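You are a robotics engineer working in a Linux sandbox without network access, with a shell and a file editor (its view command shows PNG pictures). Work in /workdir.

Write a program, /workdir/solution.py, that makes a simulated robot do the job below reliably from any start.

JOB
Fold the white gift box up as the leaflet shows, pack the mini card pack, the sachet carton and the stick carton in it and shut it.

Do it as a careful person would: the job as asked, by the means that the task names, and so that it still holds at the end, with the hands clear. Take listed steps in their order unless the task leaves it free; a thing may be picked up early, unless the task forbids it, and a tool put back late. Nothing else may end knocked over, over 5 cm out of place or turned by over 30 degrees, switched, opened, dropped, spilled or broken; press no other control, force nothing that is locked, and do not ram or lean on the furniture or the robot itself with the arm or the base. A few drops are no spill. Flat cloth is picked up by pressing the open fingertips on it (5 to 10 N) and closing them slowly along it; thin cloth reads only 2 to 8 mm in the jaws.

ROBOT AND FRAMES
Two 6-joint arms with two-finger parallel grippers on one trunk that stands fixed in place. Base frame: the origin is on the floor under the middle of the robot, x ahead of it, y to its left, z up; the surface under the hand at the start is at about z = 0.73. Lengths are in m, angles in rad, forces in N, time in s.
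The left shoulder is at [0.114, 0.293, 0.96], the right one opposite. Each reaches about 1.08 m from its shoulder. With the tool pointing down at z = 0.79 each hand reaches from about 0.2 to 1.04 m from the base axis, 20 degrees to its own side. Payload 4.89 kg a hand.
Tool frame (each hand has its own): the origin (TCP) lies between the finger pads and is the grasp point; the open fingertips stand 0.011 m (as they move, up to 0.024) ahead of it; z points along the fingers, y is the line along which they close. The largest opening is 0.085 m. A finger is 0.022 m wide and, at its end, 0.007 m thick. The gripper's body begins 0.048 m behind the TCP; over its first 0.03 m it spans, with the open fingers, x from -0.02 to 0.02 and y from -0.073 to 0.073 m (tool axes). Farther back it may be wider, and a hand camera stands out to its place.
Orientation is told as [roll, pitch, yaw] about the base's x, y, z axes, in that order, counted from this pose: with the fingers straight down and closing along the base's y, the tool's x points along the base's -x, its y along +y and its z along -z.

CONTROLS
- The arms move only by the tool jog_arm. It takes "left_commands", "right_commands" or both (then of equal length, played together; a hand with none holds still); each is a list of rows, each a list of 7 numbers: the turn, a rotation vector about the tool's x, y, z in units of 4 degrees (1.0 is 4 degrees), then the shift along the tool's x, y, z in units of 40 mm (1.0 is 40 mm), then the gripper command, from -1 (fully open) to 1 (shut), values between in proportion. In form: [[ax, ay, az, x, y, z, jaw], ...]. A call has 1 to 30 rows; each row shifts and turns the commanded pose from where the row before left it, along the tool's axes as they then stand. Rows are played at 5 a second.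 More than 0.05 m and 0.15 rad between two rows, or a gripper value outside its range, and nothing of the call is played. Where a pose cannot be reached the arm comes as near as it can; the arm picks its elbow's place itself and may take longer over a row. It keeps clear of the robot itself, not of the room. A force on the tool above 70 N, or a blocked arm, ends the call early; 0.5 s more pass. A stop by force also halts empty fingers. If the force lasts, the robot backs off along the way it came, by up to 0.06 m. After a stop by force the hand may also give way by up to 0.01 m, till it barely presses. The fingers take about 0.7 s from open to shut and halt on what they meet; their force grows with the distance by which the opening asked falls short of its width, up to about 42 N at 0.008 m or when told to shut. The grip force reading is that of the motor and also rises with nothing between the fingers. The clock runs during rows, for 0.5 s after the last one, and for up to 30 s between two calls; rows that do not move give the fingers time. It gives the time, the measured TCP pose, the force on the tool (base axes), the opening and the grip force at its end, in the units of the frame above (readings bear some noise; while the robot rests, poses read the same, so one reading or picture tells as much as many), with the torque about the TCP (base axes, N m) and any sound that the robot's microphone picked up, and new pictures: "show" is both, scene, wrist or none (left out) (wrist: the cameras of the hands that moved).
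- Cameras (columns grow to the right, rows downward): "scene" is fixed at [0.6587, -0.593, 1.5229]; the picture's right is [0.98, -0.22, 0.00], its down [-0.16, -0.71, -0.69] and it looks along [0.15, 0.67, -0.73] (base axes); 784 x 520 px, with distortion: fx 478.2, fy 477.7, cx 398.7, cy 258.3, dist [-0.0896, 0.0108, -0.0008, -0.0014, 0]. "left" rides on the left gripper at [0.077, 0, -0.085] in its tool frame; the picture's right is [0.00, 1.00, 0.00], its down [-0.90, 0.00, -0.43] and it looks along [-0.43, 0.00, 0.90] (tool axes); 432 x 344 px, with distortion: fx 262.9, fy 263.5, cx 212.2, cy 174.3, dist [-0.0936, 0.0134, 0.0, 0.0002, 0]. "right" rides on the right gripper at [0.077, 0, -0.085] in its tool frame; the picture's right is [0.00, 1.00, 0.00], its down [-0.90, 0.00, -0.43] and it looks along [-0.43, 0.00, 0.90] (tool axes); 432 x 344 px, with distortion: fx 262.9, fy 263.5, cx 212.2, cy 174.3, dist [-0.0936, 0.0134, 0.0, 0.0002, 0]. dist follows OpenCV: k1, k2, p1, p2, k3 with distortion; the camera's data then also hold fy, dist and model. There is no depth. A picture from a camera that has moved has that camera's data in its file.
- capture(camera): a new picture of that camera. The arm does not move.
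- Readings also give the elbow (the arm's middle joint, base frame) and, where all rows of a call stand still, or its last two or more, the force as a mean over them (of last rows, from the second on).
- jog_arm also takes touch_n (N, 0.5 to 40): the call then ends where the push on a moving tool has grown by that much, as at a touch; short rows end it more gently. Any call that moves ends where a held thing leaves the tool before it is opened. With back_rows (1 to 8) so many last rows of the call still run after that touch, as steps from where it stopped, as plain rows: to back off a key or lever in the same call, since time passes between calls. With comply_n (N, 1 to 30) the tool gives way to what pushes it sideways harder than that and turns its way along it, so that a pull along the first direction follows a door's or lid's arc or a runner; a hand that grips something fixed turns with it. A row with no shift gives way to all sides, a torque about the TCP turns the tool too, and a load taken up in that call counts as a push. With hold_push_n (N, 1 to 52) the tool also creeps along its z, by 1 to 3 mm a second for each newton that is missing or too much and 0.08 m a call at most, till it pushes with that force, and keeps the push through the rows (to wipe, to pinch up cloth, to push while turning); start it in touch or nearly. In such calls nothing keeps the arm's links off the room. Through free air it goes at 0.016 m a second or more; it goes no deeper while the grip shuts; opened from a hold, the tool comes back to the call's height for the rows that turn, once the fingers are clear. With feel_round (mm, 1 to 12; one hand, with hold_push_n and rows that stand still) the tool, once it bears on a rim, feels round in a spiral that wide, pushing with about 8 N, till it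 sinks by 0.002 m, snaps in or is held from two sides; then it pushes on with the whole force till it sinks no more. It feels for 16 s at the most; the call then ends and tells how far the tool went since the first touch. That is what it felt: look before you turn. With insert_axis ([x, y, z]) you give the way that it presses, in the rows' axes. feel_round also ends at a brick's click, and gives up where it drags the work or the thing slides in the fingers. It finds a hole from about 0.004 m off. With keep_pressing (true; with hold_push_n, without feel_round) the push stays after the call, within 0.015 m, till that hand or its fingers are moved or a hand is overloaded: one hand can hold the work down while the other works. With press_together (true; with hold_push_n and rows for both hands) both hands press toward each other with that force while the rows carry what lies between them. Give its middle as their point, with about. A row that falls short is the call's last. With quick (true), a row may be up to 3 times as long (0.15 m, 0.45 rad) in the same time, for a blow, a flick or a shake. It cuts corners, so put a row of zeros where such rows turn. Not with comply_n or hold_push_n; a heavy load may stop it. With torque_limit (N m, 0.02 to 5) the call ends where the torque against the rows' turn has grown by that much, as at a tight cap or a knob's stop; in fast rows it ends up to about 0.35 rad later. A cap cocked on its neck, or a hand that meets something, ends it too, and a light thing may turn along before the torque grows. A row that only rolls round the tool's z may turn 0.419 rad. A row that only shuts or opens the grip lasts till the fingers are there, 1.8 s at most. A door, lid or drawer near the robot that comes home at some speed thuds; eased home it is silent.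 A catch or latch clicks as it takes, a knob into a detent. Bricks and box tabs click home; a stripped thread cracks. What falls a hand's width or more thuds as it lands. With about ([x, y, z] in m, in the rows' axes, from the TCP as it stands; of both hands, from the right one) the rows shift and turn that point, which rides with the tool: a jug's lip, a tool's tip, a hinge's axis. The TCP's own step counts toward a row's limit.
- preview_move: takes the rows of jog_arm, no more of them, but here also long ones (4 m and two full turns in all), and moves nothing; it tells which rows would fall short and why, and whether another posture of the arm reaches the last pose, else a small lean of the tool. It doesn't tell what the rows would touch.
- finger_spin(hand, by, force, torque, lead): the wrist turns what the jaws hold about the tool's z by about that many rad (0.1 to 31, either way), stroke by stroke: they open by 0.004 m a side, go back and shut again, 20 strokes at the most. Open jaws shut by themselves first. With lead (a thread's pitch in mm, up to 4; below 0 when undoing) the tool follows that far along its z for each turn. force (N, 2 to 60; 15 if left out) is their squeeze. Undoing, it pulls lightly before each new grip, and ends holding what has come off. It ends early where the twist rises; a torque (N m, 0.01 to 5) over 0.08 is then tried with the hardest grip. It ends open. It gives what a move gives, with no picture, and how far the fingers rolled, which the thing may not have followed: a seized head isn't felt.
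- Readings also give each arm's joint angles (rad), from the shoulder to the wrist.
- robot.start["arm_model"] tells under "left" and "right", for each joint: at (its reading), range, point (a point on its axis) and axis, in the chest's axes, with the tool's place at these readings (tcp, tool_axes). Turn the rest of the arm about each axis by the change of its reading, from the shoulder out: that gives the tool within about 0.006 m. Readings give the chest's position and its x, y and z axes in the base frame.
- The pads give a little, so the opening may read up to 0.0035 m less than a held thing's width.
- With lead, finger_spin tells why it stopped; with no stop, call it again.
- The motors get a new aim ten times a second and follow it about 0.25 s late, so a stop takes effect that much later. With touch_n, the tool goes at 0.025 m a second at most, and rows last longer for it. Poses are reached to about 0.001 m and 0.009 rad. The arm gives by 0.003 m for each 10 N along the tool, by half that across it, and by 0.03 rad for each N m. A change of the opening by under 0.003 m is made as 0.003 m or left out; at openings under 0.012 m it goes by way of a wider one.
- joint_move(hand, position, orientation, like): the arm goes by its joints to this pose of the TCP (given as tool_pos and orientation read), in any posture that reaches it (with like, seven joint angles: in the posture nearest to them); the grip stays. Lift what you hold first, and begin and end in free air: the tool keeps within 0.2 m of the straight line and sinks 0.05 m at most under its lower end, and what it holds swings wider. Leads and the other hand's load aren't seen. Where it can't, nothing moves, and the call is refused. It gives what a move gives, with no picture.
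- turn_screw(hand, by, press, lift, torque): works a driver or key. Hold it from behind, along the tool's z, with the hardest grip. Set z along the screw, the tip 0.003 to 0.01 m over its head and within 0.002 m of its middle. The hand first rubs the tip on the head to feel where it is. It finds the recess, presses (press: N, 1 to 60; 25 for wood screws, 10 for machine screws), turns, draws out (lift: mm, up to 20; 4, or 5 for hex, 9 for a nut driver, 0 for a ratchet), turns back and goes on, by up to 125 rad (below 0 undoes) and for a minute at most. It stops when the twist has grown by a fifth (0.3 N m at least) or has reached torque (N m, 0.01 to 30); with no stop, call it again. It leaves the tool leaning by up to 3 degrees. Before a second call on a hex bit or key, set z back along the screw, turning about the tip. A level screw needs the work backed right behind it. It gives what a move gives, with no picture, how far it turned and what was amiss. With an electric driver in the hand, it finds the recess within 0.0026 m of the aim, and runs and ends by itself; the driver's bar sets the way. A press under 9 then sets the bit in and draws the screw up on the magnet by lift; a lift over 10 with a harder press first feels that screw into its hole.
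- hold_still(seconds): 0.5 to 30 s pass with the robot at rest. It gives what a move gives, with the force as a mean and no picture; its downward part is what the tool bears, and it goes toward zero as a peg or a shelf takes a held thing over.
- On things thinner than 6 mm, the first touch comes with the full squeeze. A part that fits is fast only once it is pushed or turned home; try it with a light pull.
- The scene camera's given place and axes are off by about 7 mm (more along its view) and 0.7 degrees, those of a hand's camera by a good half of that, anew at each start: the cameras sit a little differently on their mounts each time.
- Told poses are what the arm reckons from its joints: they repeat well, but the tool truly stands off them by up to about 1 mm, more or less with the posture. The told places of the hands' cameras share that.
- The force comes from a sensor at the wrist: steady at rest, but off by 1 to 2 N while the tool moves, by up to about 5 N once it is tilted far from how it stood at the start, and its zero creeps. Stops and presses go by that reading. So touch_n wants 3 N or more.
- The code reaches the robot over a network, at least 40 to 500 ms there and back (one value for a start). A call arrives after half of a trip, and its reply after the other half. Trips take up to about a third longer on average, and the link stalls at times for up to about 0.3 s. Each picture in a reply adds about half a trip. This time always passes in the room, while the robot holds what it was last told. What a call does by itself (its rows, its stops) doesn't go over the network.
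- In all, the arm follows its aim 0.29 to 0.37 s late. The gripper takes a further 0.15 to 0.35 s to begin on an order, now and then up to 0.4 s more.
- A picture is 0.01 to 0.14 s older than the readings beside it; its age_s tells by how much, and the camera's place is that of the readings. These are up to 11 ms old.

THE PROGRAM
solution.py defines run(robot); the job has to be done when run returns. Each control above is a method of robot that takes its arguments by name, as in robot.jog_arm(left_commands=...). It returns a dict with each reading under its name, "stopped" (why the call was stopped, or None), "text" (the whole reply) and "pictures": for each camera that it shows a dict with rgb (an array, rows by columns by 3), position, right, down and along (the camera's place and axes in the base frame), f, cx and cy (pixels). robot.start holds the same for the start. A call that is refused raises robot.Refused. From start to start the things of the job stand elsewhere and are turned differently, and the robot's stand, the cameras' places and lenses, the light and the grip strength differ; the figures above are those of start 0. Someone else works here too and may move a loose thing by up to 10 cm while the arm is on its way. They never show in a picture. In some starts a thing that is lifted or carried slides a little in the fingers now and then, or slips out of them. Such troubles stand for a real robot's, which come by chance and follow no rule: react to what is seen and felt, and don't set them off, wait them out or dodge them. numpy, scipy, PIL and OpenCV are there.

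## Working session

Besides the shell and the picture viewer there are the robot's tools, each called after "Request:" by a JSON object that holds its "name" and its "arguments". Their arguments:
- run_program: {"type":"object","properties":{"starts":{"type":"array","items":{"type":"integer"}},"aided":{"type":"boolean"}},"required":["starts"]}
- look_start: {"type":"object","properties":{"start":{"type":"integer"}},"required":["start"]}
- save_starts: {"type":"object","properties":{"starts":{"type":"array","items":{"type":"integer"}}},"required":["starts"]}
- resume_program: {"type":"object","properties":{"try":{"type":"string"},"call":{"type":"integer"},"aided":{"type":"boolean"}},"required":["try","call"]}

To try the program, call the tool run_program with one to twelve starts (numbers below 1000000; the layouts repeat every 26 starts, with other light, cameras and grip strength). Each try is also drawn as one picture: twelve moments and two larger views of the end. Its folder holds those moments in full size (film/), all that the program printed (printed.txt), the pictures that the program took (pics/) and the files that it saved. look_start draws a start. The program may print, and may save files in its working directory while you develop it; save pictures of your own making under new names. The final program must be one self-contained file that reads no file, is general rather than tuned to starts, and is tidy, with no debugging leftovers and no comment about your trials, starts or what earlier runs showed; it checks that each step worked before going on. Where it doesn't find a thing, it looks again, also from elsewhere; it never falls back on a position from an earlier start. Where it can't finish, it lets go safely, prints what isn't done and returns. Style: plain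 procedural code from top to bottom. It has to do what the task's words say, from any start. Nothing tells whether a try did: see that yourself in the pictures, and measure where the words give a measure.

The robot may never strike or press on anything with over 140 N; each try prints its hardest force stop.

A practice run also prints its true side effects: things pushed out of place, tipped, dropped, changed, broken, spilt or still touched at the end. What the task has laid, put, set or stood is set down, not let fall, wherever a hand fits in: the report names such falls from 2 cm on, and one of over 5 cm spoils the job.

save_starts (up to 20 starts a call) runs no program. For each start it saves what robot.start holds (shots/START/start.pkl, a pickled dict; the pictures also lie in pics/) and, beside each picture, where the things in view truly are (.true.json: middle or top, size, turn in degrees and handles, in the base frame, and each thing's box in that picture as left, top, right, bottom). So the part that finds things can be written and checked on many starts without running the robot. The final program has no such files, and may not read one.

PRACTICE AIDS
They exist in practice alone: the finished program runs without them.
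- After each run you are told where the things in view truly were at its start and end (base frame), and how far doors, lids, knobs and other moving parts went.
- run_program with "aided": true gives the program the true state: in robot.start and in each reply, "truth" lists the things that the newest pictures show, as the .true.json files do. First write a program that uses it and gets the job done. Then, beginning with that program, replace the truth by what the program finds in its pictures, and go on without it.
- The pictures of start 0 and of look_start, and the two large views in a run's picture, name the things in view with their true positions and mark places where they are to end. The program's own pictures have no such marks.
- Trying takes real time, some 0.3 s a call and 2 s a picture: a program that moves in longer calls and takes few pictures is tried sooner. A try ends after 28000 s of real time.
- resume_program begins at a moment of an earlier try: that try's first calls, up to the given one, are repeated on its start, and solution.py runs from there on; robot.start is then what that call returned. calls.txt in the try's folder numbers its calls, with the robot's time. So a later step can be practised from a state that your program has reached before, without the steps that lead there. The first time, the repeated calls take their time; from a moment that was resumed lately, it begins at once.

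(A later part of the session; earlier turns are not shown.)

View /tmp/a.png

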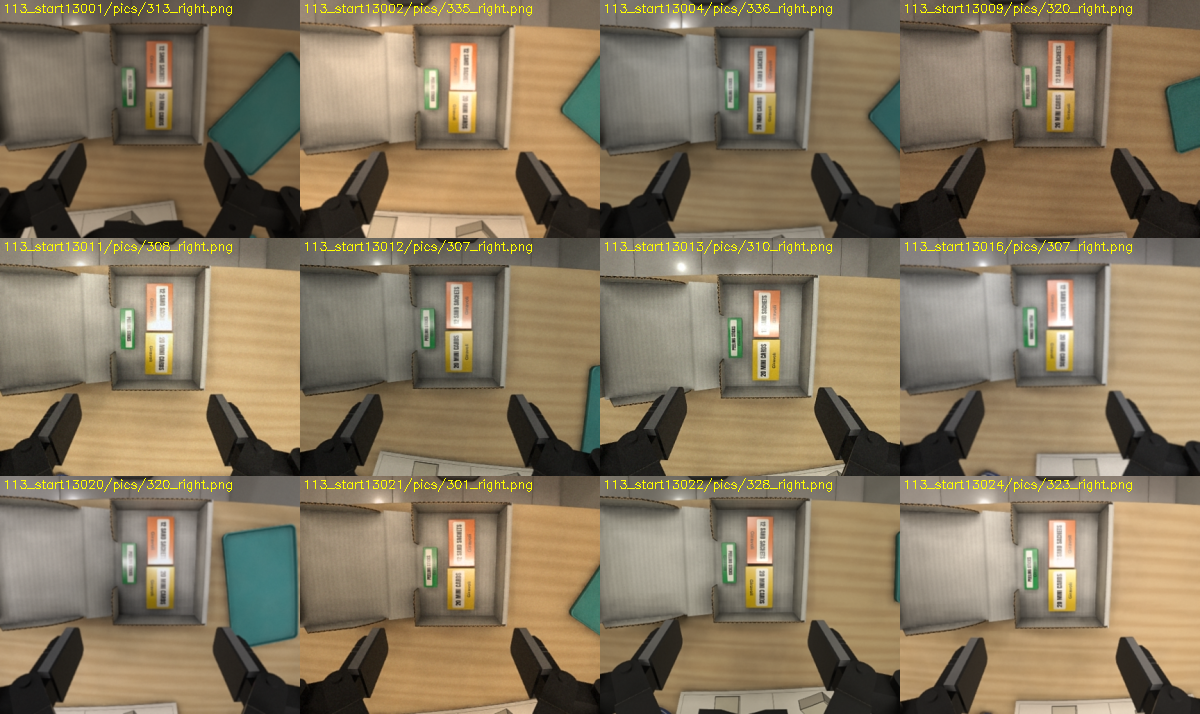

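View /tmp/b.png

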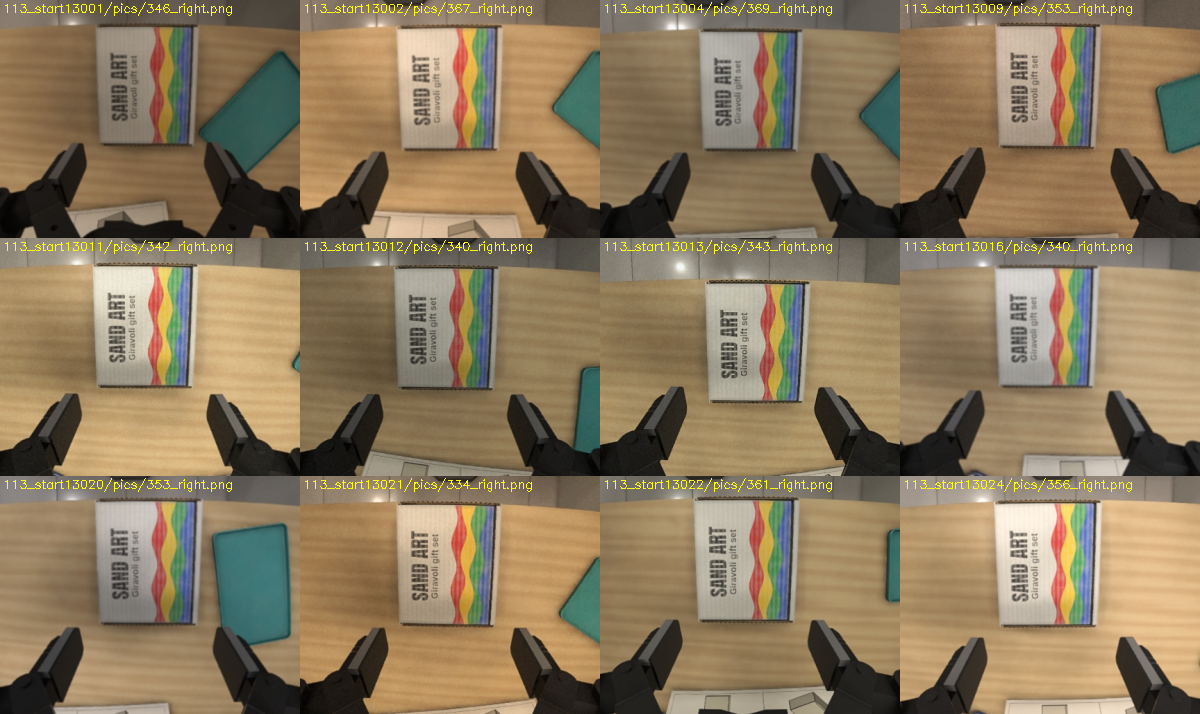

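```bash
cd /workdir && cmp solution.py bak/final7/solution.py && echo same; grep -nE "open\(|pickle|truth|note\(|imwrite|import " solution.py; grep -niE "#.*(start [0-9]|trial|run [0-9]|earlier|debug|todo)" solution.py
```

```text
same
7:import re
9:import cv2
10:import numpy as np
11:from scipy.optimize import least_squares
12:from scipy.spatial.transform import Rotation
```

Request:
{"name": "run_program", "arguments": {"starts": [13000,13003,13005,13006,13007,13008,13010,13014,13015,13017,13018,13019]}}

```text
start 13000: the program ran to its end; ended at 896 s after 309 calls; force stops 0; side effects: none; picture: runs/114_start13000/film.png
truly, at the start (base frame, m): white gift box middle [0.771, 0.045, 0.731], turned -163.0 degrees; mini card pack middle [0.84, 0.388, 0.742], turned -49.0 degrees; white gift box inside top [0.771, 0.043, 0.733], turned -163.0 degrees; sachet carton middle [0.9, 0.441, 0.742], turned -50.0 degrees; stick carton middle [0.79, 0.344, 0.742], turned -48.0 degrees; white gift box right back ear middle [0.677, -0.096, 0.731], turned to 0.0 degrees (shut 90.0, open 0.0); white gift box right side middle [0.646, 0.007, 0.731], turned to 0.0 degrees (shut 90.0, open 0.0); white gift box right lid wing middle [0.719, -0.2, 0.731], turned to 0.0 degrees (shut 90.0, open 0.0); white gift box right front ear middle [0.615, 0.11, 0.731], turned to -0.0 degrees (shut 90.0, open 0.0); white gift box back wall middle [0.803, -0.062, 0.731], turned to -0.0 degrees (shut 90.0, open 0.0); white gift box lid middle [0.833, -0.163, 0.731], turned to 0.0 degrees (shut 90.0, open 0.0); white gift box front wall middle [0.739, 0.151, 0.731], turned to -0.0 degrees (shut 90.0, open 0.0); white gift box wall top middle [0.73, 0.182,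 0.731], turned to -0.0 degrees (shut 90.0, open 0.0); white gift box lid flap middle [0.862, -0.259, 0.731], turned to 0.0 degrees (shut 90.0, open 0.0); white gift box inner wall middle [0.72, 0.212, 0.731], turned to -0.0 degrees (shut 90.0, open 0.0); white gift box left back ear middle [0.927, -0.021, 0.731], turned to 0.0 degrees (shut 90.0, open 0.0)
truly, at the end (base frame, m): white gift box middle [0.692, -0.032, 0.731], turned 180.0 degrees; mini card pack middle [0.738, -0.027, 0.741], turned 0.0 degrees; white gift box inside top [0.692, -0.034, 0.733], turned 180.0 degrees; sachet carton middle [0.65, -0.026, 0.741], turned 0.0 degrees; stick carton middle [0.692, -0.085, 0.741], turned 0.0 degrees; white gift box lid middle [0.692, -0.039, 0.788], turned to 93.1 degrees (shut 90.0, open 0.0); white gift box wall top middle [0.692, 0.046, 0.79], turned to 88.8 degrees (shut 90.0, open 0.0); white gift box left lid wing middle [0.787, -0.036, 0.766], turned to 95.1 degrees (shut 90.0, open 0.0); white gift box left side middle [0.794, -0.032, 0.761], turned to 89.7 degrees (shut 90.0, open 0.0); white gift box lid flap middle [0.692, 0.038, 0.762], turned to 86.8 degrees (shut 90.0, open 0.0); white gift box left back ear middle [0.764, -0.111, 0.761], turned to 89.5 degrees (shut 90.0, open 0.0); white gift box inner wall middle [0.692, 0.042, 0.761], turned to 90.5 degrees (shut 90.0, open 0.0); white gift box front wall middle [0.692, 0.05, 0.761], turned to 89.5 degrees (shut 90.0, open 0.0); white gift box back wall middle [0.692, -0.115, 0.761], turned to 87.9 degrees (shut 90.0, open 0.0); white gift box right lid wing middle [0.597, -0.036, 0.766], turned to 95.1 degrees (shut 90.0, open 0.0); white gift box right front ear middle [0.62, 0.046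, 0.761], turned to 89.6 degrees (shut 90.0, open 0.0)
truly, parts that move: white gift box right back ear turns from 90 (shut) to 0 (open) degrees: 0 at the start, -47.7 to 156.6 on the way, 89.5 at the end; white gift box right side turns from 90 (shut) to 0 (open) degrees: 0 at the start, 0 to 151.9 on the way, 89.7 at the end; white gift box right lid wing turns from 90 (shut) to 0 (open) degrees: 0 at the start, 0 to 161.2 on the way, 95.1 at the end; white gift box right front ear turns from 90 (shut) to 0 (open) degrees: -0 at the start, -47.8 to 155.6 on the way, 89.6 at the end; white gift box back wall turns from 90 (shut) to 0 (open) degrees: -0 at the start, -0.2 to 90.4 on the way, 87.9 at the end; white gift box lid turns from 90 (shut) to 0 (open) degrees: 0 at the start, -0.5 to 93.1 on the way, 93.1 at the end; white gift box front wall turns from 90 (shut) to 0 (open) degrees: -0 at the start, -0 to 90.5 on the way, 89.5 at the end; white gift box wall top turns from 90 (shut) to 0 (open) degrees: -0 at the start, -0 to 97.7 on the way, 88.8 at the end
The box is folded, packed and shut.

start 13003: the program ran to its end; ended at 860 s after 297 calls; force stops 0; side effects: none; picture: runs/114_start13003/film.png
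truly, at the start (base frame, m): white gift box middle [0.695, -0.421, 0.731], turned 134.0 degrees; mini card pack middle [0.89, -0.117, 0.742], turned 130.0 degrees; white gift box inside top [0.694, -0.422, 0.733], turned 134.0 degrees; sachet carton middle [0.829, -0.168, 0.742], turned 129.0 degrees; stick carton middle [0.941, -0.074, 0.742], turned 131.0 degrees; white gift box right lid wing middle [0.453, -0.486, 0.731], turned to 0.0 degrees (shut 90.0, open 0.0); white gift box right back ear middle [0.527, -0.4, 0.731], turned to 0.0 degrees (shut 90.0, open 0.0); white gift box right side middle [0.605, -0.326, 0.731], turned to 0.0 degrees (shut 90.0, open 0.0); white gift box lid middle [0.538, -0.57, 0.731], turned to 0.0 degrees (shut 90.0, open 0.0); white gift box back wall middle [0.615, -0.497, 0.731], turned to -0.0 degrees (shut 90.0, open 0.0); white gift box lid flap middle [0.465, -0.639, 0.731], turned to 0.0 degrees (shut 90.0, open 0.0); gift tray middle [0.881, -0.125, 0.736], turned 130.0 degrees; white gift box right front ear middle [0.683, -0.252, 0.731], turned to -0.0 degrees (shut 90.0, open 0.0); white gift box left lid wing middle [0.618, -0.659, 0.731], turned to 0.0 degrees (shut 90.0, open 0.0); white gift box left back ear middle [0.707, -0.59, 0.731], turned to 0.0 degrees (shut 90.0, open 0.0); white gift box front wall middle [0.775, -0.344, 0.731], turned to -0.0 degrees (shut 90.0, open 0.0)
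truly, at the end (base frame, m): white gift box middle [0.656, -0.32, 0.731], turned 135.0 degrees; mini card pack middle [0.691, -0.349, 0.741], turned 135.0 degrees; sachet carton middle [0.629, -0.287, 0.741], turned 135.0 degrees; stick carton middle [0.619, -0.358, 0.741], turned 135.0 degrees; white gift box lid middle [0.651, -0.325, 0.789], turned to 92.8 degrees (shut 90.0, open 0.0); white gift box wall top middle [0.711, -0.265, 0.79], turned to 89.1 degrees (shut 90.0, open 0.0); white gift box left lid wing middle [0.721, -0.39, 0.766], turned to 94.4 degrees (shut 90.0, open 0.0); white gift box left side middle [0.728, -0.392, 0.761], turned to 89.8 degrees (shut 90.0, open 0.0); white gift box lid flap middle [0.705, -0.27, 0.763], turned to 87.0 degrees (shut 90.0, open 0.0); white gift box inner wall middle [0.709, -0.267, 0.761], turned to 90.2 degrees (shut 90.0, open 0.0); white gift box back wall middle [0.598, -0.379, 0.761], turned to 87.9 degrees (shut 90.0, open 0.0); white gift box front wall middle [0.714, -0.262, 0.761], turned to 89.5 degrees (shut 90.0, open 0.0); white gift box right lid wing middle [0.586, -0.256, 0.766], turned to 94.6 degrees (shut 90.0, open 0.0); white gift box right front ear middle [0.66, -0.214, 0.761], turned to 89.6 degrees (shut 90.0, open 0.0); white gift box right side middle [0.584, -0.249, 0.761], turned to 89.5 degrees (shut 90.0, open 0.0); gift tray middle [0.881, -0.125, 0.736], turned 130.0 degrees
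truly, parts that move: white gift box right lid wing turns from 90 (shut) to 0 (open) degrees: 0 at the start, 0 to 160.5 on the way, 94.6 at the end; white gift box right back ear turns from 90 (shut) to 0 (open) degrees: 0 at the start, -33.5 to 156.5 on the way, 89.5 at the end; white gift box right side turns from 90 (shut) to 0 (open) degrees: 0 at the start, 0 to 148.3 on the way, 89.5 at the end; white gift box lid turns from 90 (shut) to 0 (open) degrees: 0 at the start, -0.5 to 92.8 on the way, 92.8 at the end; white gift box back wall turns from 90 (shut) to 0 (open) degrees: -0 at the start, -0.1 to 90.4 on the way, 87.9 at the end; white gift box lid flap turns from 90 (shut) to 0 (open) degrees: 0 at the start, 0 to 132.3 on the way, 87 at the end; white gift box right front ear turns from 90 (shut) to 0 (open) degrees: -0 at the start, -33.6 to 152.6 on the way, 89.6 at the end; white gift box left lid wing turns from 90 (shut) to 0 (open) degrees: 0 at the start, 0 to 160.1 on the way, 94.4 at the end
The box is folded, packed and shut.

start 13005: the program ran to its end; ended at 792 s after 293 calls; force stops 0; side effects: none; picture: runs/114_start13005/film.png
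truly, at the start (base frame, m): white gift box middle [0.778, -0.005, 0.731], turned 180.0 degrees; mini card pack middle [0.794, 0.345, 0.742], turned -166.0 degrees; white gift box inside top [0.778, -0.006, 0.733], turned 180.0 degrees; sachet carton middle [0.814, 0.267, 0.742], turned -167.0 degrees; stick carton middle [0.777, 0.41, 0.742], turned -165.0 degrees; white gift box right back ear middle [0.647, -0.112, 0.731], turned to 0.0 degrees (shut 90.0, open 0.0); white gift box right lid wing middle [0.658, -0.224, 0.731], turned to 0.0 degrees (shut 90.0, open 0.0); white gift box right side middle [0.647, -0.005, 0.731], turned to 0.0 degrees (shut 90.0, open 0.0); white gift box back wall middle [0.778, -0.115, 0.731], turned to -0.0 degrees (shut 90.0, open 0.0); white gift box lid middle [0.778, -0.221, 0.731], turned to 0.0 degrees (shut 90.0, open 0.0); white gift box right front ear middle [0.648, 0.103, 0.731], turned to -0.0 degrees (shut 90.0, open 0.0); white gift box lid flap middle [0.778, -0.322, 0.731], turned to 0.0 degrees (shut 90.0, open 0.0); white gift box front wall middle [0.778, 0.106, 0.731], turned to -0.0 degrees (shut 90.0, open 0.0); white gift box wall top middle [0.778, 0.139, 0.731], turned to -0.0 degrees (shut 90.0, open 0.0); white gift box left lid wing middle [0.897, -0.224, 0.731], turned to 0.0 degrees (shut 90.0, open 0.0); white gift box left back ear middle [0.908, -0.112, 0.731], turned to 0.0 degrees (shut 90.0, open 0.0)
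truly, at the end (base frame, m): white gift box middle [0.69, -0.031, 0.731], turned -180.0 degrees; mini card pack middle [0.734, -0.028, 0.741], turned 180.0 degrees; white gift box inside top [0.69, -0.033, 0.733], turned -180.0 degrees; sachet carton middle [0.647, -0.027, 0.741], turned 180.0 degrees; stick carton middle [0.689, -0.087, 0.741], turned 180.0 degrees; white gift box lid middle [0.69, -0.038, 0.789], turned to 92.2 degrees (shut 90.0, open 0.0); white gift box wall top middle [0.689, 0.048, 0.79], turned to 87.1 degrees (shut 90.0, open 0.0); white gift box left lid wing middle [0.785, -0.034, 0.767], turned to 94.0 degrees (shut 90.0, open 0.0); white gift box left side middle [0.791, -0.031, 0.761], turned to 89.6 degrees (shut 90.0, open 0.0); white gift box lid flap middle [0.689, 0.039, 0.765], turned to 87.6 degrees (shut 90.0, open 0.0); white gift box left back ear middle [0.762, -0.109, 0.761], turned to 89.5 degrees (shut 90.0, open 0.0); white gift box inner wall middle [0.689, 0.044, 0.761], turned to 92.2 degrees (shut 90.0, open 0.0); white gift box front wall middle [0.689, 0.051, 0.761], turned to 89.5 degrees (shut 90.0, open 0.0); white gift box back wall middle [0.69, -0.114, 0.761], turned to 87.9 degrees (shut 90.0, open 0.0); white gift box right lid wing middle [0.594, -0.035, 0.767], turned to 94.5 degrees (shut 90.0, open 0.0); white gift box right back ear middle [0.617, -0.11, 0.761], turned to 89.5 degrees (shut 90.0, open 0.0)
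truly, parts that move: white gift box right back ear turns from 90 (shut) to 0 (open) degrees: 0 at the start, -40.8 to 156.5 on the way, 89.5 at the end; white gift box right lid wing turns from 90 (shut) to 0 (open) degrees: 0 at the start, 0 to 160.6 on the way, 94.5 at the end; white gift box right side turns from 90 (shut) to 0 (open) degrees: 0 at the start, 0 to 150.2 on the way, 89.3 at the end; white gift box back wall turns from 90 (shut) to 0 (open) degrees: -0 at the start, -0.1 to 90.4 on the way, 87.9 at the end; white gift box lid turns from 90 (shut) to 0 (open) degrees: 0 at the start, -0.6 to 92.2 on the way, 92.2 at the end; white gift box right front ear turns from 90 (shut) to 0 (open) degrees: -0 at the start, -40.9 to 155.1 on the way, 89.6 at the end; white gift box lid flap turns from 90 (shut) to 0 (open) degrees: 0 at the start, 0 to 134.3 on the way, 87.6 at the end; white gift box front wall turns from 90 (shut) to 0 (open) degrees: -0 at the start, -0 to 90.5 on the way, 89.5 at the end
The box is folded, packed and shut.

start 13006: the program ran to its end; ended at 799 s after 289 calls; force stops 0; side effects: none; picture: runs/114_start13006/film.png
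truly, at the start (base frame, m): white gift box middle [0.748, 0.012, 0.731], turned 178.0 degrees; mini card pack middle [0.887, 0.376, 0.742], turned 139.0 degrees; white gift box inside top [0.748, 0.01, 0.733], turned 178.0 degrees; sachet carton middle [0.835, 0.316, 0.742], turned 138.0 degrees; stick carton middle [0.931, 0.427, 0.742], turned 140.0 degrees; white gift box right back ear middle [0.614, -0.091, 0.731], turned to 0.0 degrees (shut 90.0, open 0.0); white gift box right side middle [0.618, 0.017, 0.731], turned to 0.0 degrees (shut 90.0, open 0.0); white gift box right lid wing middle [0.62, -0.203, 0.731], turned to 0.0 degrees (shut 90.0, open 0.0); white gift box right front ear middle [0.622, 0.124, 0.731], turned to -0.0 degrees (shut 90.0, open 0.0); white gift box back wall middle [0.744, -0.099, 0.731], turned to -0.0 degrees (shut 90.0, open 0.0); white gift box lid middle [0.74, -0.205, 0.731], turned to 0.0 degrees (shut 90.0, open 0.0); white gift box front wall middle [0.753, 0.122, 0.731], turned to -0.0 degrees (shut 90.0, open 0.0); white gift box wall top middle [0.754, 0.155, 0.731], turned to -0.0 degrees (shut 90.0, open 0.0); white gift box inner wall middle [0.756, 0.186, 0.731], turned to -0.0 degrees (shut 90.0, open 0.0); white gift box lid flap middle [0.736, -0.305, 0.731], turned to 0.0 degrees (shut 90.0, open 0.0); white gift box left back ear middle [0.874, -0.101, 0.731], turned to 0.0 degrees (shut 90.0, open 0.0)
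truly, at the end (base frame, m): white gift box middle [0.689, -0.03, 0.731], turned 180.0 degrees; mini card pack middle [0.733, -0.028, 0.741], turned 180.0 degrees; white gift box inside top [0.689, -0.032, 0.733], turned 180.0 degrees; sachet carton middle [0.647, -0.027, 0.741], turned 180.0 degrees; stick carton middle [0.688, -0.085, 0.741], turned 180.0 degrees; white gift box lid middle [0.689, -0.037, 0.79], turned to 91.8 degrees (shut 90.0, open 0.0); white gift box wall top middle [0.689, 0.048, 0.789], turned to 92.0 degrees (shut 90.0, open 0.0); white gift box left lid wing middle [0.784, -0.034, 0.768], turned to 95.0 degrees (shut 90.0, open 0.0); white gift box left side middle [0.791, -0.031, 0.761], turned to 89.4 degrees (shut 90.0, open 0.0); white gift box lid flap middle [0.689, 0.04, 0.766], turned to 87.9 degrees (shut 90.0, open 0.0); white gift box left back ear middle [0.761, -0.109, 0.761], turned to 89.5 degrees (shut 90.0, open 0.0); white gift box inner wall middle [0.689, 0.044, 0.761], turned to 87.3 degrees (shut 90.0, open 0.0); white gift box back wall middle [0.689, -0.113, 0.761], turned to 87.8 degrees (shut 90.0, open 0.0); white gift box front wall middle [0.689, 0.051, 0.761], turned to 89.5 degrees (shut 90.0, open 0.0); white gift box right lid wing middle [0.594, -0.034, 0.768], turned to 94.3 degrees (shut 90.0, open 0.0); white gift box right back ear middle [0.617, -0.109, 0.761], turned to 89.5 degrees (shut 90.0, open 0.0)
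truly, parts that move: white gift box right back ear turns from 90 (shut) to 0 (open) degrees: 0 at the start, -40.1 to 154.4 on the way, 89.5 at the end; white gift box right side turns from 90 (shut) to 0 (open) degrees: 0 at the start, 0 to 150 on the way, 89.5 at the end; white gift box right lid wing turns from 90 (shut) to 0 (open) degrees: 0 at the start, 0 to 160.1 on the way, 94.3 at the end; white gift box right front ear turns from 90 (shut) to 0 (open) degrees: -0 at the start, -40.2 to 157.4 on the way, 89.6 at the end; white gift box back wall turns from 90 (shut) to 0 (open) degrees: -0 at the start, -0.1 to 90.4 on the way, 87.8 at the end; white gift box lid turns from 90 (shut) to 0 (open) degrees: 0 at the start, -0.4 to 92.1 on the way, 91.8 at the end; white gift box front wall turns from 90 (shut) to 0 (open) degrees: -0 at the start, -0 to 90.5 on the way, 89.5 at the end; white gift box wall top turns from 90 (shut) to 0 (open) degrees: -0 at the start, -0 to 97.6 on the way, 92 at the end
The box is folded, packed and shut.

start 13007: the program ran to its end; ended at 1001 s after 320 calls; force stops 0; side effects: none; picture: runs/114_start13007/film.png
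truly, at the start (base frame, m): white gift box middle [0.803, 0.065, 0.731], turned 163.0 degrees; mini card pack middle [0.844, 0.438, 0.742], turned -95.0 degrees; white gift box inside top [0.803, 0.063, 0.733], turned 163.0 degrees; sachet carton middle [0.924, 0.431, 0.742], turned -96.0 degrees; stick carton middle [0.777, 0.443, 0.742], turned -94.0 degrees; white gift box right back ear middle [0.647, 0.0, 0.731], turned to 0.0 degrees (shut 90.0, open 0.0); white gift box right lid wing middle [0.625, -0.111, 0.731], turned to 0.0 degrees (shut 90.0, open 0.0); white gift box back wall middle [0.771, -0.041, 0.731], turned to -0.0 degrees (shut 90.0, open 0.0); white gift box lid middle [0.741, -0.142, 0.731], turned to 0.0 degrees (shut 90.0, open 0.0); white gift box right side middle [0.678, 0.103, 0.731], turned to 0.0 degrees (shut 90.0, open 0.0); white gift box lid flap middle [0.711, -0.239, 0.731], turned to 0.0 degrees (shut 90.0, open 0.0); white gift box left lid wing middle [0.854, -0.18, 0.731], turned to 0.0 degrees (shut 90.0, open 0.0); white gift box left back ear middle [0.897, -0.076, 0.731], turned to 0.0 degrees (shut 90.0, open 0.0); white gift box right front ear middle [0.709, 0.206, 0.731], turned to -0.0 degrees (shut 90.0, open 0.0); white gift box front wall middle [0.835, 0.171, 0.731], turned to -0.0 degrees (shut 90.0, open 0.0); white gift box left side middle [0.928, 0.027, 0.731], turned to 0.0 degrees (shut 90.0, open 0.0)
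truly, at the end (base frame, m): white gift box middle [0.74, -0.032, 0.731], turned 180.0 degrees; mini card pack middle [0.787, -0.029, 0.741], turned -180.0 degrees; white gift box inside top [0.74, -0.033, 0.733], turned 180.0 degrees; sachet carton middle [0.698, -0.028, 0.741], turned -179.0 degrees; stick carton middle [0.739, -0.085, 0.741], turned 180.0 degrees; white gift box lid middle [0.74, -0.039, 0.788], turned to 93.1 degrees (shut 90.0, open 0.0); white gift box wall top middle [0.74, 0.047, 0.79], turned to 89.0 degrees (shut 90.0, open 0.0); white gift box left lid wing middle [0.835, -0.036, 0.766], turned to 94.2 degrees (shut 90.0, open 0.0); white gift box back wall middle [0.74, -0.114, 0.761], turned to 87.9 degrees (shut 90.0, open 0.0); white gift box left back ear middle [0.812, -0.11, 0.761], turned to 89.5 degrees (shut 90.0, open 0.0); white gift box lid flap middle [0.74, 0.039, 0.762], turned to 86.8 degrees (shut 90.0, open 0.0); white gift box left side middle [0.842, -0.032, 0.761], turned to 89.5 degrees (shut 90.0, open 0.0); white gift box inner wall middle [0.74, 0.043, 0.761], turned to 90.3 degrees (shut 90.0, open 0.0); white gift box front wall middle [0.74, 0.05, 0.761], turned to 89.5 degrees (shut 90.0, open 0.0); white gift box right lid wing middle [0.645, -0.035, 0.766], turned to 95.5 degrees (shut 90.0, open 0.0); white gift box right back ear middle [0.667, -0.11, 0.761], turned to 89.6 degrees (shut 90.0, open 0.0)
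truly, parts that move: white gift box right back ear turns from 90 (shut) to 0 (open) degrees: 0 at the start, -50.2 to 158.2 on the way, 89.6 at the end; white gift box right lid wing turns from 90 (shut) to 0 (open) degrees: 0 at the start, 0 to 161.6 on the way, 95.5 at the end; white gift box back wall turns from 90 (shut) to 0 (open) degrees: -0 at the start, -0.1 to 90.4 on the way, 87.9 at the end; white gift box lid turns from 90 (shut) to 0 (open) degrees: 0 at the start, -0.5 to 93.1 on the way, 93.1 at the end; white gift box right side turns from 90 (shut) to 0 (open) degrees: 0 at the start, 0 to 152.6 on the way, 89.8 at the end; white gift box lid flap turns from 90 (shut) to 0 (open) degrees: 0 at the start, 0 to 134.9 on the way, 86.8 at the end; white gift box left lid wing turns from 90 (shut) to 0 (open) degrees: 0 at the start, 0 to 159.5 on the way, 94.2 at the end; white gift box left back ear turns from 90 (shut) to 0 (open) degrees: 0 at the start, -27.9 to 154.4 on the way, 89.5 at the end
Trouble: the sachet carton is not in the fingers
The box is folded, packed and shut.

start 13008: the program ran to its end; ended at 901 s after 298 calls; force stops 0; side effects: none; picture: runs/114_start13008/film.png
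truly, at the start (base frame, m): white gift box middle [0.782, 0.043, 0.731], turned -157.0 degrees; mini card pack middle [0.863, 0.374, 0.742], turned 106.0 degrees; white gift box inside top [0.783, 0.042, 0.733], turned -157.0 degrees; sachet carton middle [0.786, 0.352, 0.742], turned 105.0 degrees; stick carton middle [0.928, 0.391, 0.742], turned 107.0 degrees; white gift box right back ear middle [0.704, -0.107, 0.731], turned to 0.0 degrees (shut 90.0, open 0.0); white gift box right side middle [0.662, -0.007, 0.731], turned to 0.0 degrees (shut 90.0, open 0.0); white gift box right lid wing middle [0.758, -0.205, 0.731], turned to 0.0 degrees (shut 90.0, open 0.0); white gift box right front ear middle [0.62, 0.092, 0.731], turned to -0.0 degrees (shut 90.0, open 0.0); white gift box back wall middle [0.826, -0.059, 0.731], turned to -0.0 degrees (shut 90.0, open 0.0); white gift box lid middle [0.867, -0.156, 0.731], turned to 0.0 degrees (shut 90.0, open 0.0); gift tray middle [0.852, 0.37, 0.736], turned 106.0 degrees; white gift box inner wall middle [0.714, 0.205, 0.731], turned to -0.0 degrees (shut 90.0, open 0.0); white gift box front wall middle [0.739, 0.145, 0.731], turned to -0.0 degrees (shut 90.0, open 0.0); white gift box wall top middle [0.727, 0.175, 0.731], turned to -0.0 degrees (shut 90.0, open 0.0); white gift box lid flap middle [0.906, -0.249, 0.731], turned to 0.0 degrees (shut 90.0, open 0.0)
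truly, at the end (base frame, m): white gift box middle [0.741, -0.03, 0.731], turned 179.0 degrees; mini card pack middle [0.786, -0.026, 0.741], turned 179.0 degrees; white gift box inside top [0.741, -0.032, 0.733], turned 179.0 degrees; sachet carton middle [0.698, -0.027, 0.741], turned -180.0 degrees; stick carton middle [0.74, -0.086, 0.741], turned 179.0 degrees; white gift box lid middle [0.74, -0.037, 0.789], turned to 92.7 degrees (shut 90.0, open 0.0); white gift box wall top middle [0.741, 0.049, 0.789], turned to 90.7 degrees (shut 90.0, open 0.0); white gift box left lid wing middle [0.836, -0.035, 0.766], turned to 94.5 degrees (shut 90.0, open 0.0); white gift box back wall middle [0.74, -0.113, 0.761], turned to 87.9 degrees (shut 90.0, open 0.0); white gift box left back ear middle [0.812, -0.109, 0.761], turned to 89.5 degrees (shut 90.0, open 0.0); white gift box lid flap middle [0.741, 0.04, 0.763], turned to 87.2 degrees (shut 90.0, open 0.0); white gift box left side middle [0.842, -0.031, 0.761], turned to 89.5 degrees (shut 90.0, open 0.0); white gift box inner wall middle [0.741, 0.045, 0.761], turned to 88.6 degrees (shut 90.0, open 0.0); white gift box right lid wing middle [0.645, -0.033, 0.766], turned to 94.8 degrees (shut 90.0, open 0.0); white gift box front wall middle [0.741, 0.052, 0.761], turned to 89.5 degrees (shut 90.0, open 0.0); white gift box right back ear middle [0.667, -0.108, 0.761], turned to 89.5 degrees (shut 90.0, open 0.0)
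truly, parts that move: white gift box right back ear turns from 90 (shut) to 0 (open) degrees: 0 at the start, -34.8 to 157.6 on the way, 89.5 at the end; white gift box right side turns from 90 (shut) to 0 (open) degrees: 0 at the start, 0 to 148.7 on the way, 89.6 at the end; white gift box right lid wing turns from 90 (shut) to 0 (open) degrees: 0 at the start, 0 to 160.5 on the way, 94.8 at the end; white gift box right front ear turns from 90 (shut) to 0 (open) degrees: -0 at the start, -34.9 to 154.7 on the way, 89.6 at the end; white gift box back wall turns from 90 (shut) to 0 (open) degrees: -0 at the start, -0.1 to 90.4 on the way, 87.9 at the end; white gift box lid turns from 90 (shut) to 0 (open) degrees: 0 at the start, -0.5 to 93.1 on the way, 92.7 at the end; white gift box inner wall turns from 90 (shut) to 0 (open) degrees: -0 at the start, -0 to 108.8 on the way, 88.6 at the end; white gift box front wall turns from 90 (shut) to 0 (open) degrees: -0 at the start, -0 to 90.4 on the way, 89.5 at the end
The box is folded, packed and shut.

start 13010: the program ran to its end; ended at 881 s after 292 calls; force stops 0; side effects: none; picture: runs/114_start13010/film.png
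truly, at the start (base frame, m): white gift box middle [0.779, 0.053, 0.731], turned 165.0 degrees; mini card pack middle [0.906, 0.329, 0.742], turned 78.0 degrees; white gift box inside top [0.779, 0.051, 0.733], turned 165.0 degrees; sachet carton middle [0.828, 0.345, 0.742], turned 77.0 degrees; stick carton middle [0.972, 0.315, 0.742], turned 79.0 degrees; white gift box right lid wing middle [0.606, -0.127, 0.731], turned to 0.0 degrees (shut 90.0, open 0.0); white gift box lid middle [0.722, -0.156, 0.731], turned to 0.0 degrees (shut 90.0, open 0.0); white gift box right back ear middle [0.625, -0.016, 0.731], turned to 0.0 degrees (shut 90.0, open 0.0); white gift box back wall middle [0.75, -0.054, 0.731], turned to -0.0 degrees (shut 90.0, open 0.0); white gift box lid flap middle [0.695, -0.253, 0.731], turned to 0.0 degrees (shut 90.0, open 0.0); white gift box right side middle [0.653, 0.087, 0.731], turned to -0.0 degrees (shut 90.0, open 0.0); white gift box left lid wing middle [0.836, -0.191, 0.731], turned to 0.0 degrees (shut 90.0, open 0.0); white gift box right front ear middle [0.682, 0.191, 0.731], turned to -0.0 degrees (shut 90.0, open 0.0); white gift box left back ear middle [0.876, -0.086, 0.731], turned to 0.0 degrees (shut 90.0, open 0.0); white gift box inner wall middle [0.826, 0.221, 0.731], turned to -0.0 degrees (shut 90.0, open 0.0); white gift box left side middle [0.905, 0.018, 0.731], turned to 0.0 degrees (shut 90.0, open 0.0)
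truly, at the end (base frame, m): white gift box middle [0.741, -0.033, 0.731], turned -180.0 degrees; mini card pack middle [0.789, -0.03, 0.741], turned 0.0 degrees; white gift box inside top [0.741, -0.035, 0.733], turned -180.0 degrees; sachet carton middle [0.7, -0.03, 0.741], turned 0.0 degrees; stick carton middle [0.742, -0.088, 0.741], turned 0.0 degrees; white gift box lid middle [0.741, -0.04, 0.79], turned to 91.7 degrees (shut 90.0, open 0.0); white gift box wall top middle [0.741, 0.046, 0.79], turned to 89.6 degrees (shut 90.0, open 0.0); white gift box left lid wing middle [0.836, -0.036, 0.768], turned to 94.5 degrees (shut 90.0, open 0.0); white gift box back wall middle [0.741, -0.116, 0.761], turned to 87.8 degrees (shut 90.0, open 0.0); white gift box lid flap middle [0.741, 0.037, 0.766], turned to 88.0 degrees (shut 90.0, open 0.0); white gift box left back ear middle [0.814, -0.111, 0.761], turned to 89.5 degrees (shut 90.0, open 0.0); white gift box left side middle [0.843, -0.033, 0.761], turned to 89.4 degrees (shut 90.0, open 0.0); white gift box inner wall middle [0.741, 0.042, 0.761], turned to 89.7 degrees (shut 90.0, open 0.0); white gift box right lid wing middle [0.646, -0.037, 0.768], turned to 94.4 degrees (shut 90.0, open 0.0); white gift box front wall middle [0.741, 0.049, 0.761], turned to 89.5 degrees (shut 90.0, open 0.0); white gift box right back ear middle [0.669, -0.112, 0.761], turned to 89.5 degrees (shut 90.0, open 0.0)
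truly, parts that move: white gift box right lid wing turns from 90 (shut) to 0 (open) degrees: 0 at the start, 0 to 159.9 on the way, 94.4 at the end; white gift box lid turns from 90 (shut) to 0 (open) degrees: 0 at the start, -0.5 to 91.7 on the way, 91.7 at the end; white gift box right back ear turns from 90 (shut) to 0 (open) degrees: 0 at the start, -39.8 to 155.4 on the way, 89.5 at the end; white gift box back wall turns from 90 (shut) to 0 (open) degrees: -0 at the start, -0.1 to 90.4 on the way, 87.8 at the end; white gift box lid flap turns from 90 (shut) to 0 (open) degrees: 0 at the start, 0 to 134.3 on the way, 88 at the end; white gift box right side turns from 90 (shut) to 0 (open) degrees: -0 at the start, -0 to 149.9 on the way, 89.4 at the end; white gift box left lid wing turns from 90 (shut) to 0 (open) degrees: 0 at the start, 0 to 160.3 on the way, 94.5 at the end; white gift box right front ear turns from 90 (shut) to 0 (open) degrees: -0 at the start, -39.9 to 156.2 on the way, 89.6 at the end
The box is folded, packed and shut.

start 13014: the program ran to its end; ended at 810 s after 299 calls; force stops 0; side effects: none; picture: runs/114_start13014/film.png
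truly, at the start (base frame, m): white gift box middle [0.734, 0.149, 0.731], turned -169.0 degrees; mini card pack middle [0.688, 0.512, 0.742], turned -163.0 degrees; white gift box inside top [0.735, 0.148, 0.733], turned -169.0 degrees; sachet carton middle [0.711, 0.435, 0.742], turned -164.0 degrees; stick carton middle [0.669, 0.576, 0.742], turned -162.0 degrees; white gift box right side middle [0.606, 0.124, 0.731], turned to 0.0 degrees (shut 90.0, open 0.0); white gift box right back ear middle [0.628, 0.018, 0.731], turned to 0.0 degrees (shut 90.0, open 0.0); white gift box right front ear middle [0.585, 0.229, 0.731], turned to -0.0 degrees (shut 90.0, open 0.0); white gift box right lid wing middle [0.66, -0.089, 0.731], turned to 0.0 degrees (shut 90.0, open 0.0); gift tray middle [0.692, 0.5, 0.736], turned -163.0 degrees; white gift box back wall middle [0.756, 0.041, 0.731], turned to -0.0 degrees (shut 90.0, open 0.0); white gift box inner wall middle [0.7, 0.321, 0.731], turned to -0.0 degrees (shut 90.0, open 0.0); white gift box wall top middle [0.706, 0.29, 0.731], turned to -0.0 degrees (shut 90.0, open 0.0); white gift box front wall middle [0.713, 0.258, 0.731], turned to -0.0 degrees (shut 90.0, open 0.0); white gift box lid middle [0.777, -0.063, 0.731], turned to 0.0 degrees (shut 90.0, open 0.0)
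truly, at the end (base frame, m): white gift box middle [0.69, -0.031, 0.731], turned 180.0 degrees; mini card pack middle [0.731, -0.026, 0.741], turned 179.0 degrees; white gift box inside top [0.69, -0.033, 0.733], turned 180.0 degrees; sachet carton middle [0.646, -0.027, 0.741], turned 179.0 degrees; stick carton middle [0.689, -0.086, 0.741], turned 180.0 degrees; white gift box lid middle [0.69, -0.038, 0.791], turned to 91.4 degrees (shut 90.0, open 0.0); white gift box wall top middle [0.69, 0.047, 0.79], turned to 89.5 degrees (shut 90.0, open 0.0); white gift box left lid wing middle [0.786, -0.035, 0.768], turned to 93.2 degrees (shut 90.0, open 0.0); white gift box left side middle [0.792, -0.031, 0.761], turned to 89.4 degrees (shut 90.0, open 0.0); white gift box lid flap middle [0.69, 0.039, 0.767], turned to 88.3 degrees (shut 90.0, open 0.0); white gift box left back ear middle [0.762, -0.11, 0.761], turned to 89.5 degrees (shut 90.0, open 0.0); white gift box inner wall middle [0.69, 0.043, 0.761], turned to 89.8 degrees (shut 90.0, open 0.0); white gift box back wall middle [0.69, -0.114, 0.761], turned to 87.8 degrees (shut 90.0, open 0.0); white gift box front wall middle [0.69, 0.051, 0.761], turned to 89.5 degrees (shut 90.0, open 0.0); white gift box right lid wing middle [0.595, -0.035, 0.768], turned to 95.2 degrees (shut 90.0, open 0.0); white gift box right back ear middle [0.618, -0.11, 0.761], turned to 89.5 degrees (shut 90.0, open 0.0)
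truly, parts that move: white gift box right side turns from 90 (shut) to 0 (open) degrees: 0 at the start, 0 to 149.5 on the way, 89.3 at the end; white gift box right back ear turns from 90 (shut) to 0 (open) degrees: 0 at the start, -38.3 to 153.5 on the way, 89.5 at the end; white gift box right front ear turns from 90 (shut) to 0 (open) degrees: -0 at the start, -38.4 to 154.9 on the way, 89.6 at the end; white gift box right lid wing turns from 90 (shut) to 0 (open) degrees: 0 at the start, 0 to 161.9 on the way, 95.2 at the end; white gift box back wall turns from 90 (shut) to 0 (open) degrees: -0 at the start, -0.1 to 90.4 on the way, 87.8 at the end; white gift box inner wall turns from 90 (shut) to 0 (open) degrees: -0 at the start, -0 to 108.7 on the way, 89.8 at the end; white gift box wall top turns from 90 (shut) to 0 (open) degrees: -0 at the start, -0 to 96.2 on the way, 89.5 at the end; white gift box front wall turns from 90 (shut) to 0 (open) degrees: -0 at the start, -0 to 90.5 on the way, 89.5 at the end
The box is folded, packed and shut.

start 13015: the program ran to its end; ended at 872 s after 292 calls; force stops 0; side effects: none; picture: runs/114_start13015/film.png
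truly, at the start (base frame, m): white gift box middle [0.769, 0.062, 0.731], turned 168.0 degrees; mini card pack middle [0.879, 0.327, 0.742], turned -105.0 degrees; white gift box inside top [0.768, 0.06, 0.733], turned 168.0 degrees; sachet carton middle [0.956, 0.305, 0.742], turned -106.0 degrees; stick carton middle [0.815, 0.344, 0.742], turned -104.0 degrees; white gift box right lid wing middle [0.607, -0.129, 0.731], turned to 0.0 degrees (shut 90.0, open 0.0); white gift box right back ear middle [0.619, -0.017, 0.731], turned to 0.0 degrees (shut 90.0, open 0.0); white gift box lid middle [0.725, -0.15, 0.731], turned to 0.0 degrees (shut 90.0, open 0.0); white gift box lid flap middle [0.704, -0.249, 0.731], turned to 0.0 degrees (shut 90.0, open 0.0); white gift box back wall middle [0.746, -0.047, 0.731], turned to -0.0 degrees (shut 90.0, open 0.0); white gift box right side middle [0.641, 0.088, 0.731], turned to 0.0 degrees (shut 90.0, open 0.0); white gift box right front ear middle [0.663, 0.194, 0.731], turned to -0.0 degrees (shut 90.0, open 0.0); white gift box left lid wing middle [0.841, -0.177, 0.731], turned to 0.0 degrees (shut 90.0, open 0.0); white gift box left back ear middle [0.874, -0.07, 0.731], turned to 0.0 degrees (shut 90.0, open 0.0)
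truly, at the end (base frame, m): white gift box middle [0.691, -0.035, 0.731], turned -180.0 degrees; mini card pack middle [0.735, -0.029, 0.741], turned -179.0 degrees; white gift box inside top [0.691, -0.036, 0.733], turned -180.0 degrees; sachet carton middle [0.649, -0.03, 0.741], turned -179.0 degrees; stick carton middle [0.69, -0.087, 0.741], turned -180.0 degrees; white gift box lid middle [0.691, -0.042, 0.79], turned to 92.1 degrees (shut 90.0, open 0.0); white gift box wall top middle [0.69, 0.044, 0.79], turned to 89.0 degrees (shut 90.0, open 0.0); white gift box left lid wing middle [0.786, -0.038, 0.767], turned to 94.2 degrees (shut 90.0, open 0.0); white gift box left side middle [0.792, -0.034, 0.761], turned to 89.5 degrees (shut 90.0, open 0.0); white gift box lid flap middle [0.69, 0.036, 0.765], turned to 87.7 degrees (shut 90.0, open 0.0); white gift box left back ear middle [0.763, -0.113, 0.761], turned to 89.5 degrees (shut 90.0, open 0.0); white gift box inner wall middle [0.69, 0.04, 0.761], turned to 90.3 degrees (shut 90.0, open 0.0); white gift box front wall middle [0.69, 0.047, 0.761], turned to 89.5 degrees (shut 90.0, open 0.0); white gift box back wall middle [0.691, -0.117, 0.761], turned to 87.8 degrees (shut 90.0, open 0.0); white gift box right lid wing middle [0.595, -0.039, 0.767], turned to 94.3 degrees (shut 90.0, open 0.0); white gift box right back ear middle [0.619, -0.113, 0.761], turned to 89.5 degrees (shut 90.0, open 0.0)
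truly, parts that move: white gift box right lid wing turns from 90 (shut) to 0 (open) degrees: 0 at the start, 0 to 159.9 on the way, 94.3 at the end; white gift box right back ear turns from 90 (shut) to 0 (open) degrees: 0 at the start, -38.7 to 156.5 on the way, 89.5 at the end; white gift box lid turns from 90 (shut) to 0 (open) degrees: 0 at the start, -0.5 to 92.1 on the way, 92.1 at the end; white gift box lid flap turns from 90 (shut) to 0 (open) degrees: 0 at the start, 0 to 134.6 on the way, 87.7 at the end; white gift box back wall turns from 90 (shut) to 0 (open) degrees: -0 at the start, -0.2 to 90.4 on the way, 87.8 at the end; white gift box right side turns from 90 (shut) to 0 (open) degrees: 0 at the start, 0 to 149.6 on the way, 89.4 at the end; white gift box right front ear turns from 90 (shut) to 0 (open) degrees: -0 at the start, -38.7 to 154.5 on the way, 89.6 at the end; white gift box left lid wing turns from 90 (shut) to 0 (open) degrees: 0 at the start, 0 to 159.8 on the way, 94.2 at the end
The box is folded, packed and shut.

start 13017: the program ran to its end; ended at 912 s after 308 calls; force stops 0; side effects: none; picture: runs/114_start13017/film.png
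truly, at the start (base frame, m): white gift box middle [0.796, 0.04, 0.731], turned -173.0 degrees; mini card pack middle [0.813, 0.372, 0.742], turned 15.0 degrees; white gift box inside top [0.797, 0.038, 0.733], turned -173.0 degrees; sachet carton middle [0.792, 0.449, 0.742], turned 14.0 degrees; stick carton middle [0.831, 0.307, 0.742], turned 16.0 degrees; white gift box right back ear middle [0.679, -0.082, 0.731], turned to 0.0 degrees (shut 90.0, open 0.0); white gift box right side middle [0.667, 0.025, 0.731], turned to 0.0 degrees (shut 90.0, open 0.0); white gift box right lid wing middle [0.703, -0.192, 0.731], turned to 0.0 degrees (shut 90.0, open 0.0); white gift box right front ear middle [0.654, 0.132, 0.731], turned to -0.0 degrees (shut 90.0, open 0.0); white gift box back wall middle [0.809, -0.07, 0.731], turned to -0.0 degrees (shut 90.0, open 0.0); white gift box lid middle [0.822, -0.175, 0.731], turned to 0.0 degrees (shut 90.0, open 0.0); gift tray middle [0.81, 0.383, 0.736], turned 15.0 degrees; white gift box inner wall middle [0.776, 0.214, 0.731], turned to -0.0 degrees (shut 90.0, open 0.0)
truly, at the end (base frame, m): white gift box middle [0.69, -0.031, 0.731], turned -180.0 degrees; mini card pack middle [0.736, -0.027, 0.741], turned 1.0 degrees; white gift box inside top [0.69, -0.033, 0.733], turned -180.0 degrees; sachet carton middle [0.648, -0.028, 0.741], turned 0.0 degrees; stick carton middle [0.688, -0.084, 0.741], turned 0.0 degrees; white gift box lid middle [0.69, -0.038, 0.79], turned to 91.9 degrees (shut 90.0, open 0.0); white gift box wall top middle [0.69, 0.047, 0.79], turned to 87.9 degrees (shut 90.0, open 0.0); white gift box left lid wing middle [0.785, -0.035, 0.768], turned to 95.3 degrees (shut 90.0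, open 0.0); white gift box left side middle [0.792, -0.031, 0.761], turned to 89.6 degrees (shut 90.0, open 0.0); white gift box lid flap middle [0.69, 0.039, 0.766], turned to 87.9 degrees (shut 90.0, open 0.0); white gift box left back ear middle [0.762, -0.109, 0.761], turned to 89.5 degrees (shut 90.0, open 0.0); white gift box inner wall middle [0.69, 0.044, 0.761], turned to 91.4 degrees (shut 90.0, open 0.0); white gift box front wall middle [0.69, 0.051, 0.761], turned to 89.5 degrees (shut 90.0, open 0.0); white gift box back wall middle [0.69, -0.114, 0.761], turned to 87.8 degrees (shut 90.0, open 0.0); white gift box right lid wing middle [0.595, -0.035, 0.768], turned to 96.1 degrees (shut 90.0, open 0.0); white gift box right front ear middle [0.618, 0.047, 0.761], turned to 89.6 degrees (shut 90.0, open 0.0)
truly, parts that move: white gift box right back ear turns from 90 (shut) to 0 (open) degrees: 0 at the start, -30.9 to 153.1 on the way, 89.5 at the end; white gift box right side turns from 90 (shut) to 0 (open) degrees: 0 at the start, 0 to 147.7 on the way, 89.4 at the end; white gift box right lid wing turns from 90 (shut) to 0 (open) degrees: 0 at the start, 0 to 162.7 on the way, 96.1 at the end; white gift box right front ear turns from 90 (shut) to 0 (open) degrees: -0 at the start, -31 to 155.4 on the way, 89.6 at the end; white gift box back wall turns from 90 (shut) to 0 (open) degrees: -0 at the start, -0.1 to 90.4 on the way, 87.8 at the end; white gift box lid turns from 90 (shut) to 0 (open) degrees: 0 at the start, -0.5 to 92.2 on the way, 91.9 at the end; white gift box inner wall turns from 90 (shut) to 0 (open) degrees: -0 at the start, -0 to 108.8 on the way, 91.4 at the end; white gift box lid flap turns from 90 (shut) to 0 (open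) degrees: 0 at the start, 0 to 134 on the way, 87.9 at the end
The box is folded, packed and shut.

start 13018: the program ran to its end; ended at 851 s after 301 calls; force stops 0; side effects: none; picture: runs/114_start13018/film.png
truly, at the start (base frame, m): white gift box middle [0.812, 0.048, 0.731], turned 159.0 degrees; mini card pack middle [0.806, 0.445, 0.742], turned 151.0 degrees; white gift box inside top [0.811, 0.046, 0.733], turned 159.0 degrees; sachet carton middle [0.768, 0.376, 0.742], turned 150.0 degrees; stick carton middle [0.839, 0.504, 0.742], turned 152.0 degrees; white gift box right lid wing middle [0.62, -0.113, 0.731], turned to 0.0 degrees (shut 90.0, open 0.0); white gift box right back ear middle [0.651, -0.005, 0.731], turned to 0.0 degrees (shut 90.0, open 0.0); white gift box lid middle [0.733, -0.154, 0.731], turned to 0.0 degrees (shut 90.0, open 0.0); white gift box right side middle [0.69, 0.095, 0.731], turned to 0.0 degrees (shut 90.0, open 0.0); white gift box back wall middle [0.771, -0.056, 0.731], turned to -0.0 degrees (shut 90.0, open 0.0); gift tray middle [0.801, 0.435, 0.736], turned 151.0 degrees; white gift box lid flap middle [0.696, -0.248, 0.731], turned to -0.0 degrees (shut 90.0, open 0.0); white gift box right front ear middle [0.73, 0.195, 0.731], turned to -0.0 degrees (shut 90.0, open 0.0)
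truly, at the end (base frame, m): white gift box middle [0.741, -0.03, 0.731], turned -180.0 degrees; mini card pack middle [0.784, -0.027, 0.741], turned 180.0 degrees; white gift box inside top [0.741, -0.032, 0.733], turned -180.0 degrees; sachet carton middle [0.698, -0.026, 0.741], turned -179.0 degrees; stick carton middle [0.741, -0.086, 0.741], turned -180.0 degrees; white gift box lid middle [0.741, -0.037, 0.789], turned to 92.7 degrees (shut 90.0, open 0.0); white gift box wall top middle [0.74, 0.048, 0.79], turned to 88.7 degrees (shut 90.0, open 0.0); white gift box left lid wing middle [0.836, -0.034, 0.766], turned to 94.7 degrees (shut 90.0, open 0.0); white gift box back wall middle [0.741, -0.113, 0.761], turned to 87.9 degrees (shut 90.0, open 0.0); white gift box lid flap middle [0.74, 0.04, 0.763], turned to 87.1 degrees (shut 90.0, open 0.0); white gift box left back ear middle [0.813, -0.108, 0.761], turned to 89.5 degrees (shut 90.0, open 0.0); white gift box left side middle [0.842, -0.03, 0.761], turned to 89.5 degrees (shut 90.0, open 0.0); white gift box inner wall middle [0.74, 0.044, 0.761], turned to 90.6 degrees (shut 90.0, open 0.0); white gift box right lid wing middle [0.646, -0.035, 0.766], turned to 94.9 degrees (shut 90.0, open 0.0); white gift box front wall middle [0.74, 0.051, 0.761], turned to 89.5 degrees (shut 90.0, open 0.0); white gift box right back ear middle [0.669, -0.109, 0.761], turned to 89.5 degrees (shut 90.0, open 0.0)
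truly, parts that move: white gift box right lid wing turns from 90 (shut) to 0 (open) degrees: 0 at the start, 0 to 161.2 on the way, 94.9 at the end; white gift box right back ear turns from 90 (shut) to 0 (open) degrees: 0 at the start, -28.6 to 156.3 on the way, 89.5 at the end; white gift box lid turns from 90 (shut) to 0 (open) degrees: 0 at the start, -0.5 to 92.8 on the way, 92.7 at the end; white gift box right side turns from 90 (shut) to 0 (open) degrees: 0 at the start, 0 to 147.2 on the way, 89.5 at the end; white gift box back wall turns from 90 (shut) to 0 (open) degrees: -0 at the start, -0.2 to 90.4 on the way, 87.9 at the end; white gift box lid flap turns from 90 (shut) to 0 (open) degrees: -0 at the start, -0 to 134.9 on the way, 87.1 at the end; white gift box right front ear turns from 90 (shut) to 0 (open) degrees: -0 at the start, -28.6 to 155 on the way, 89.6 at the end; white gift box left lid wing turns from 90 (shut) to 0 (open) degrees: 0 at the start, 0 to 161 on the way, 94.7 at the end
The box is folded, packed and shut.

start 13019: the program ran to its end; ended at 883 s after 312 calls; force stops 0; side effects: none; picture: runs/114_start13019/film.png
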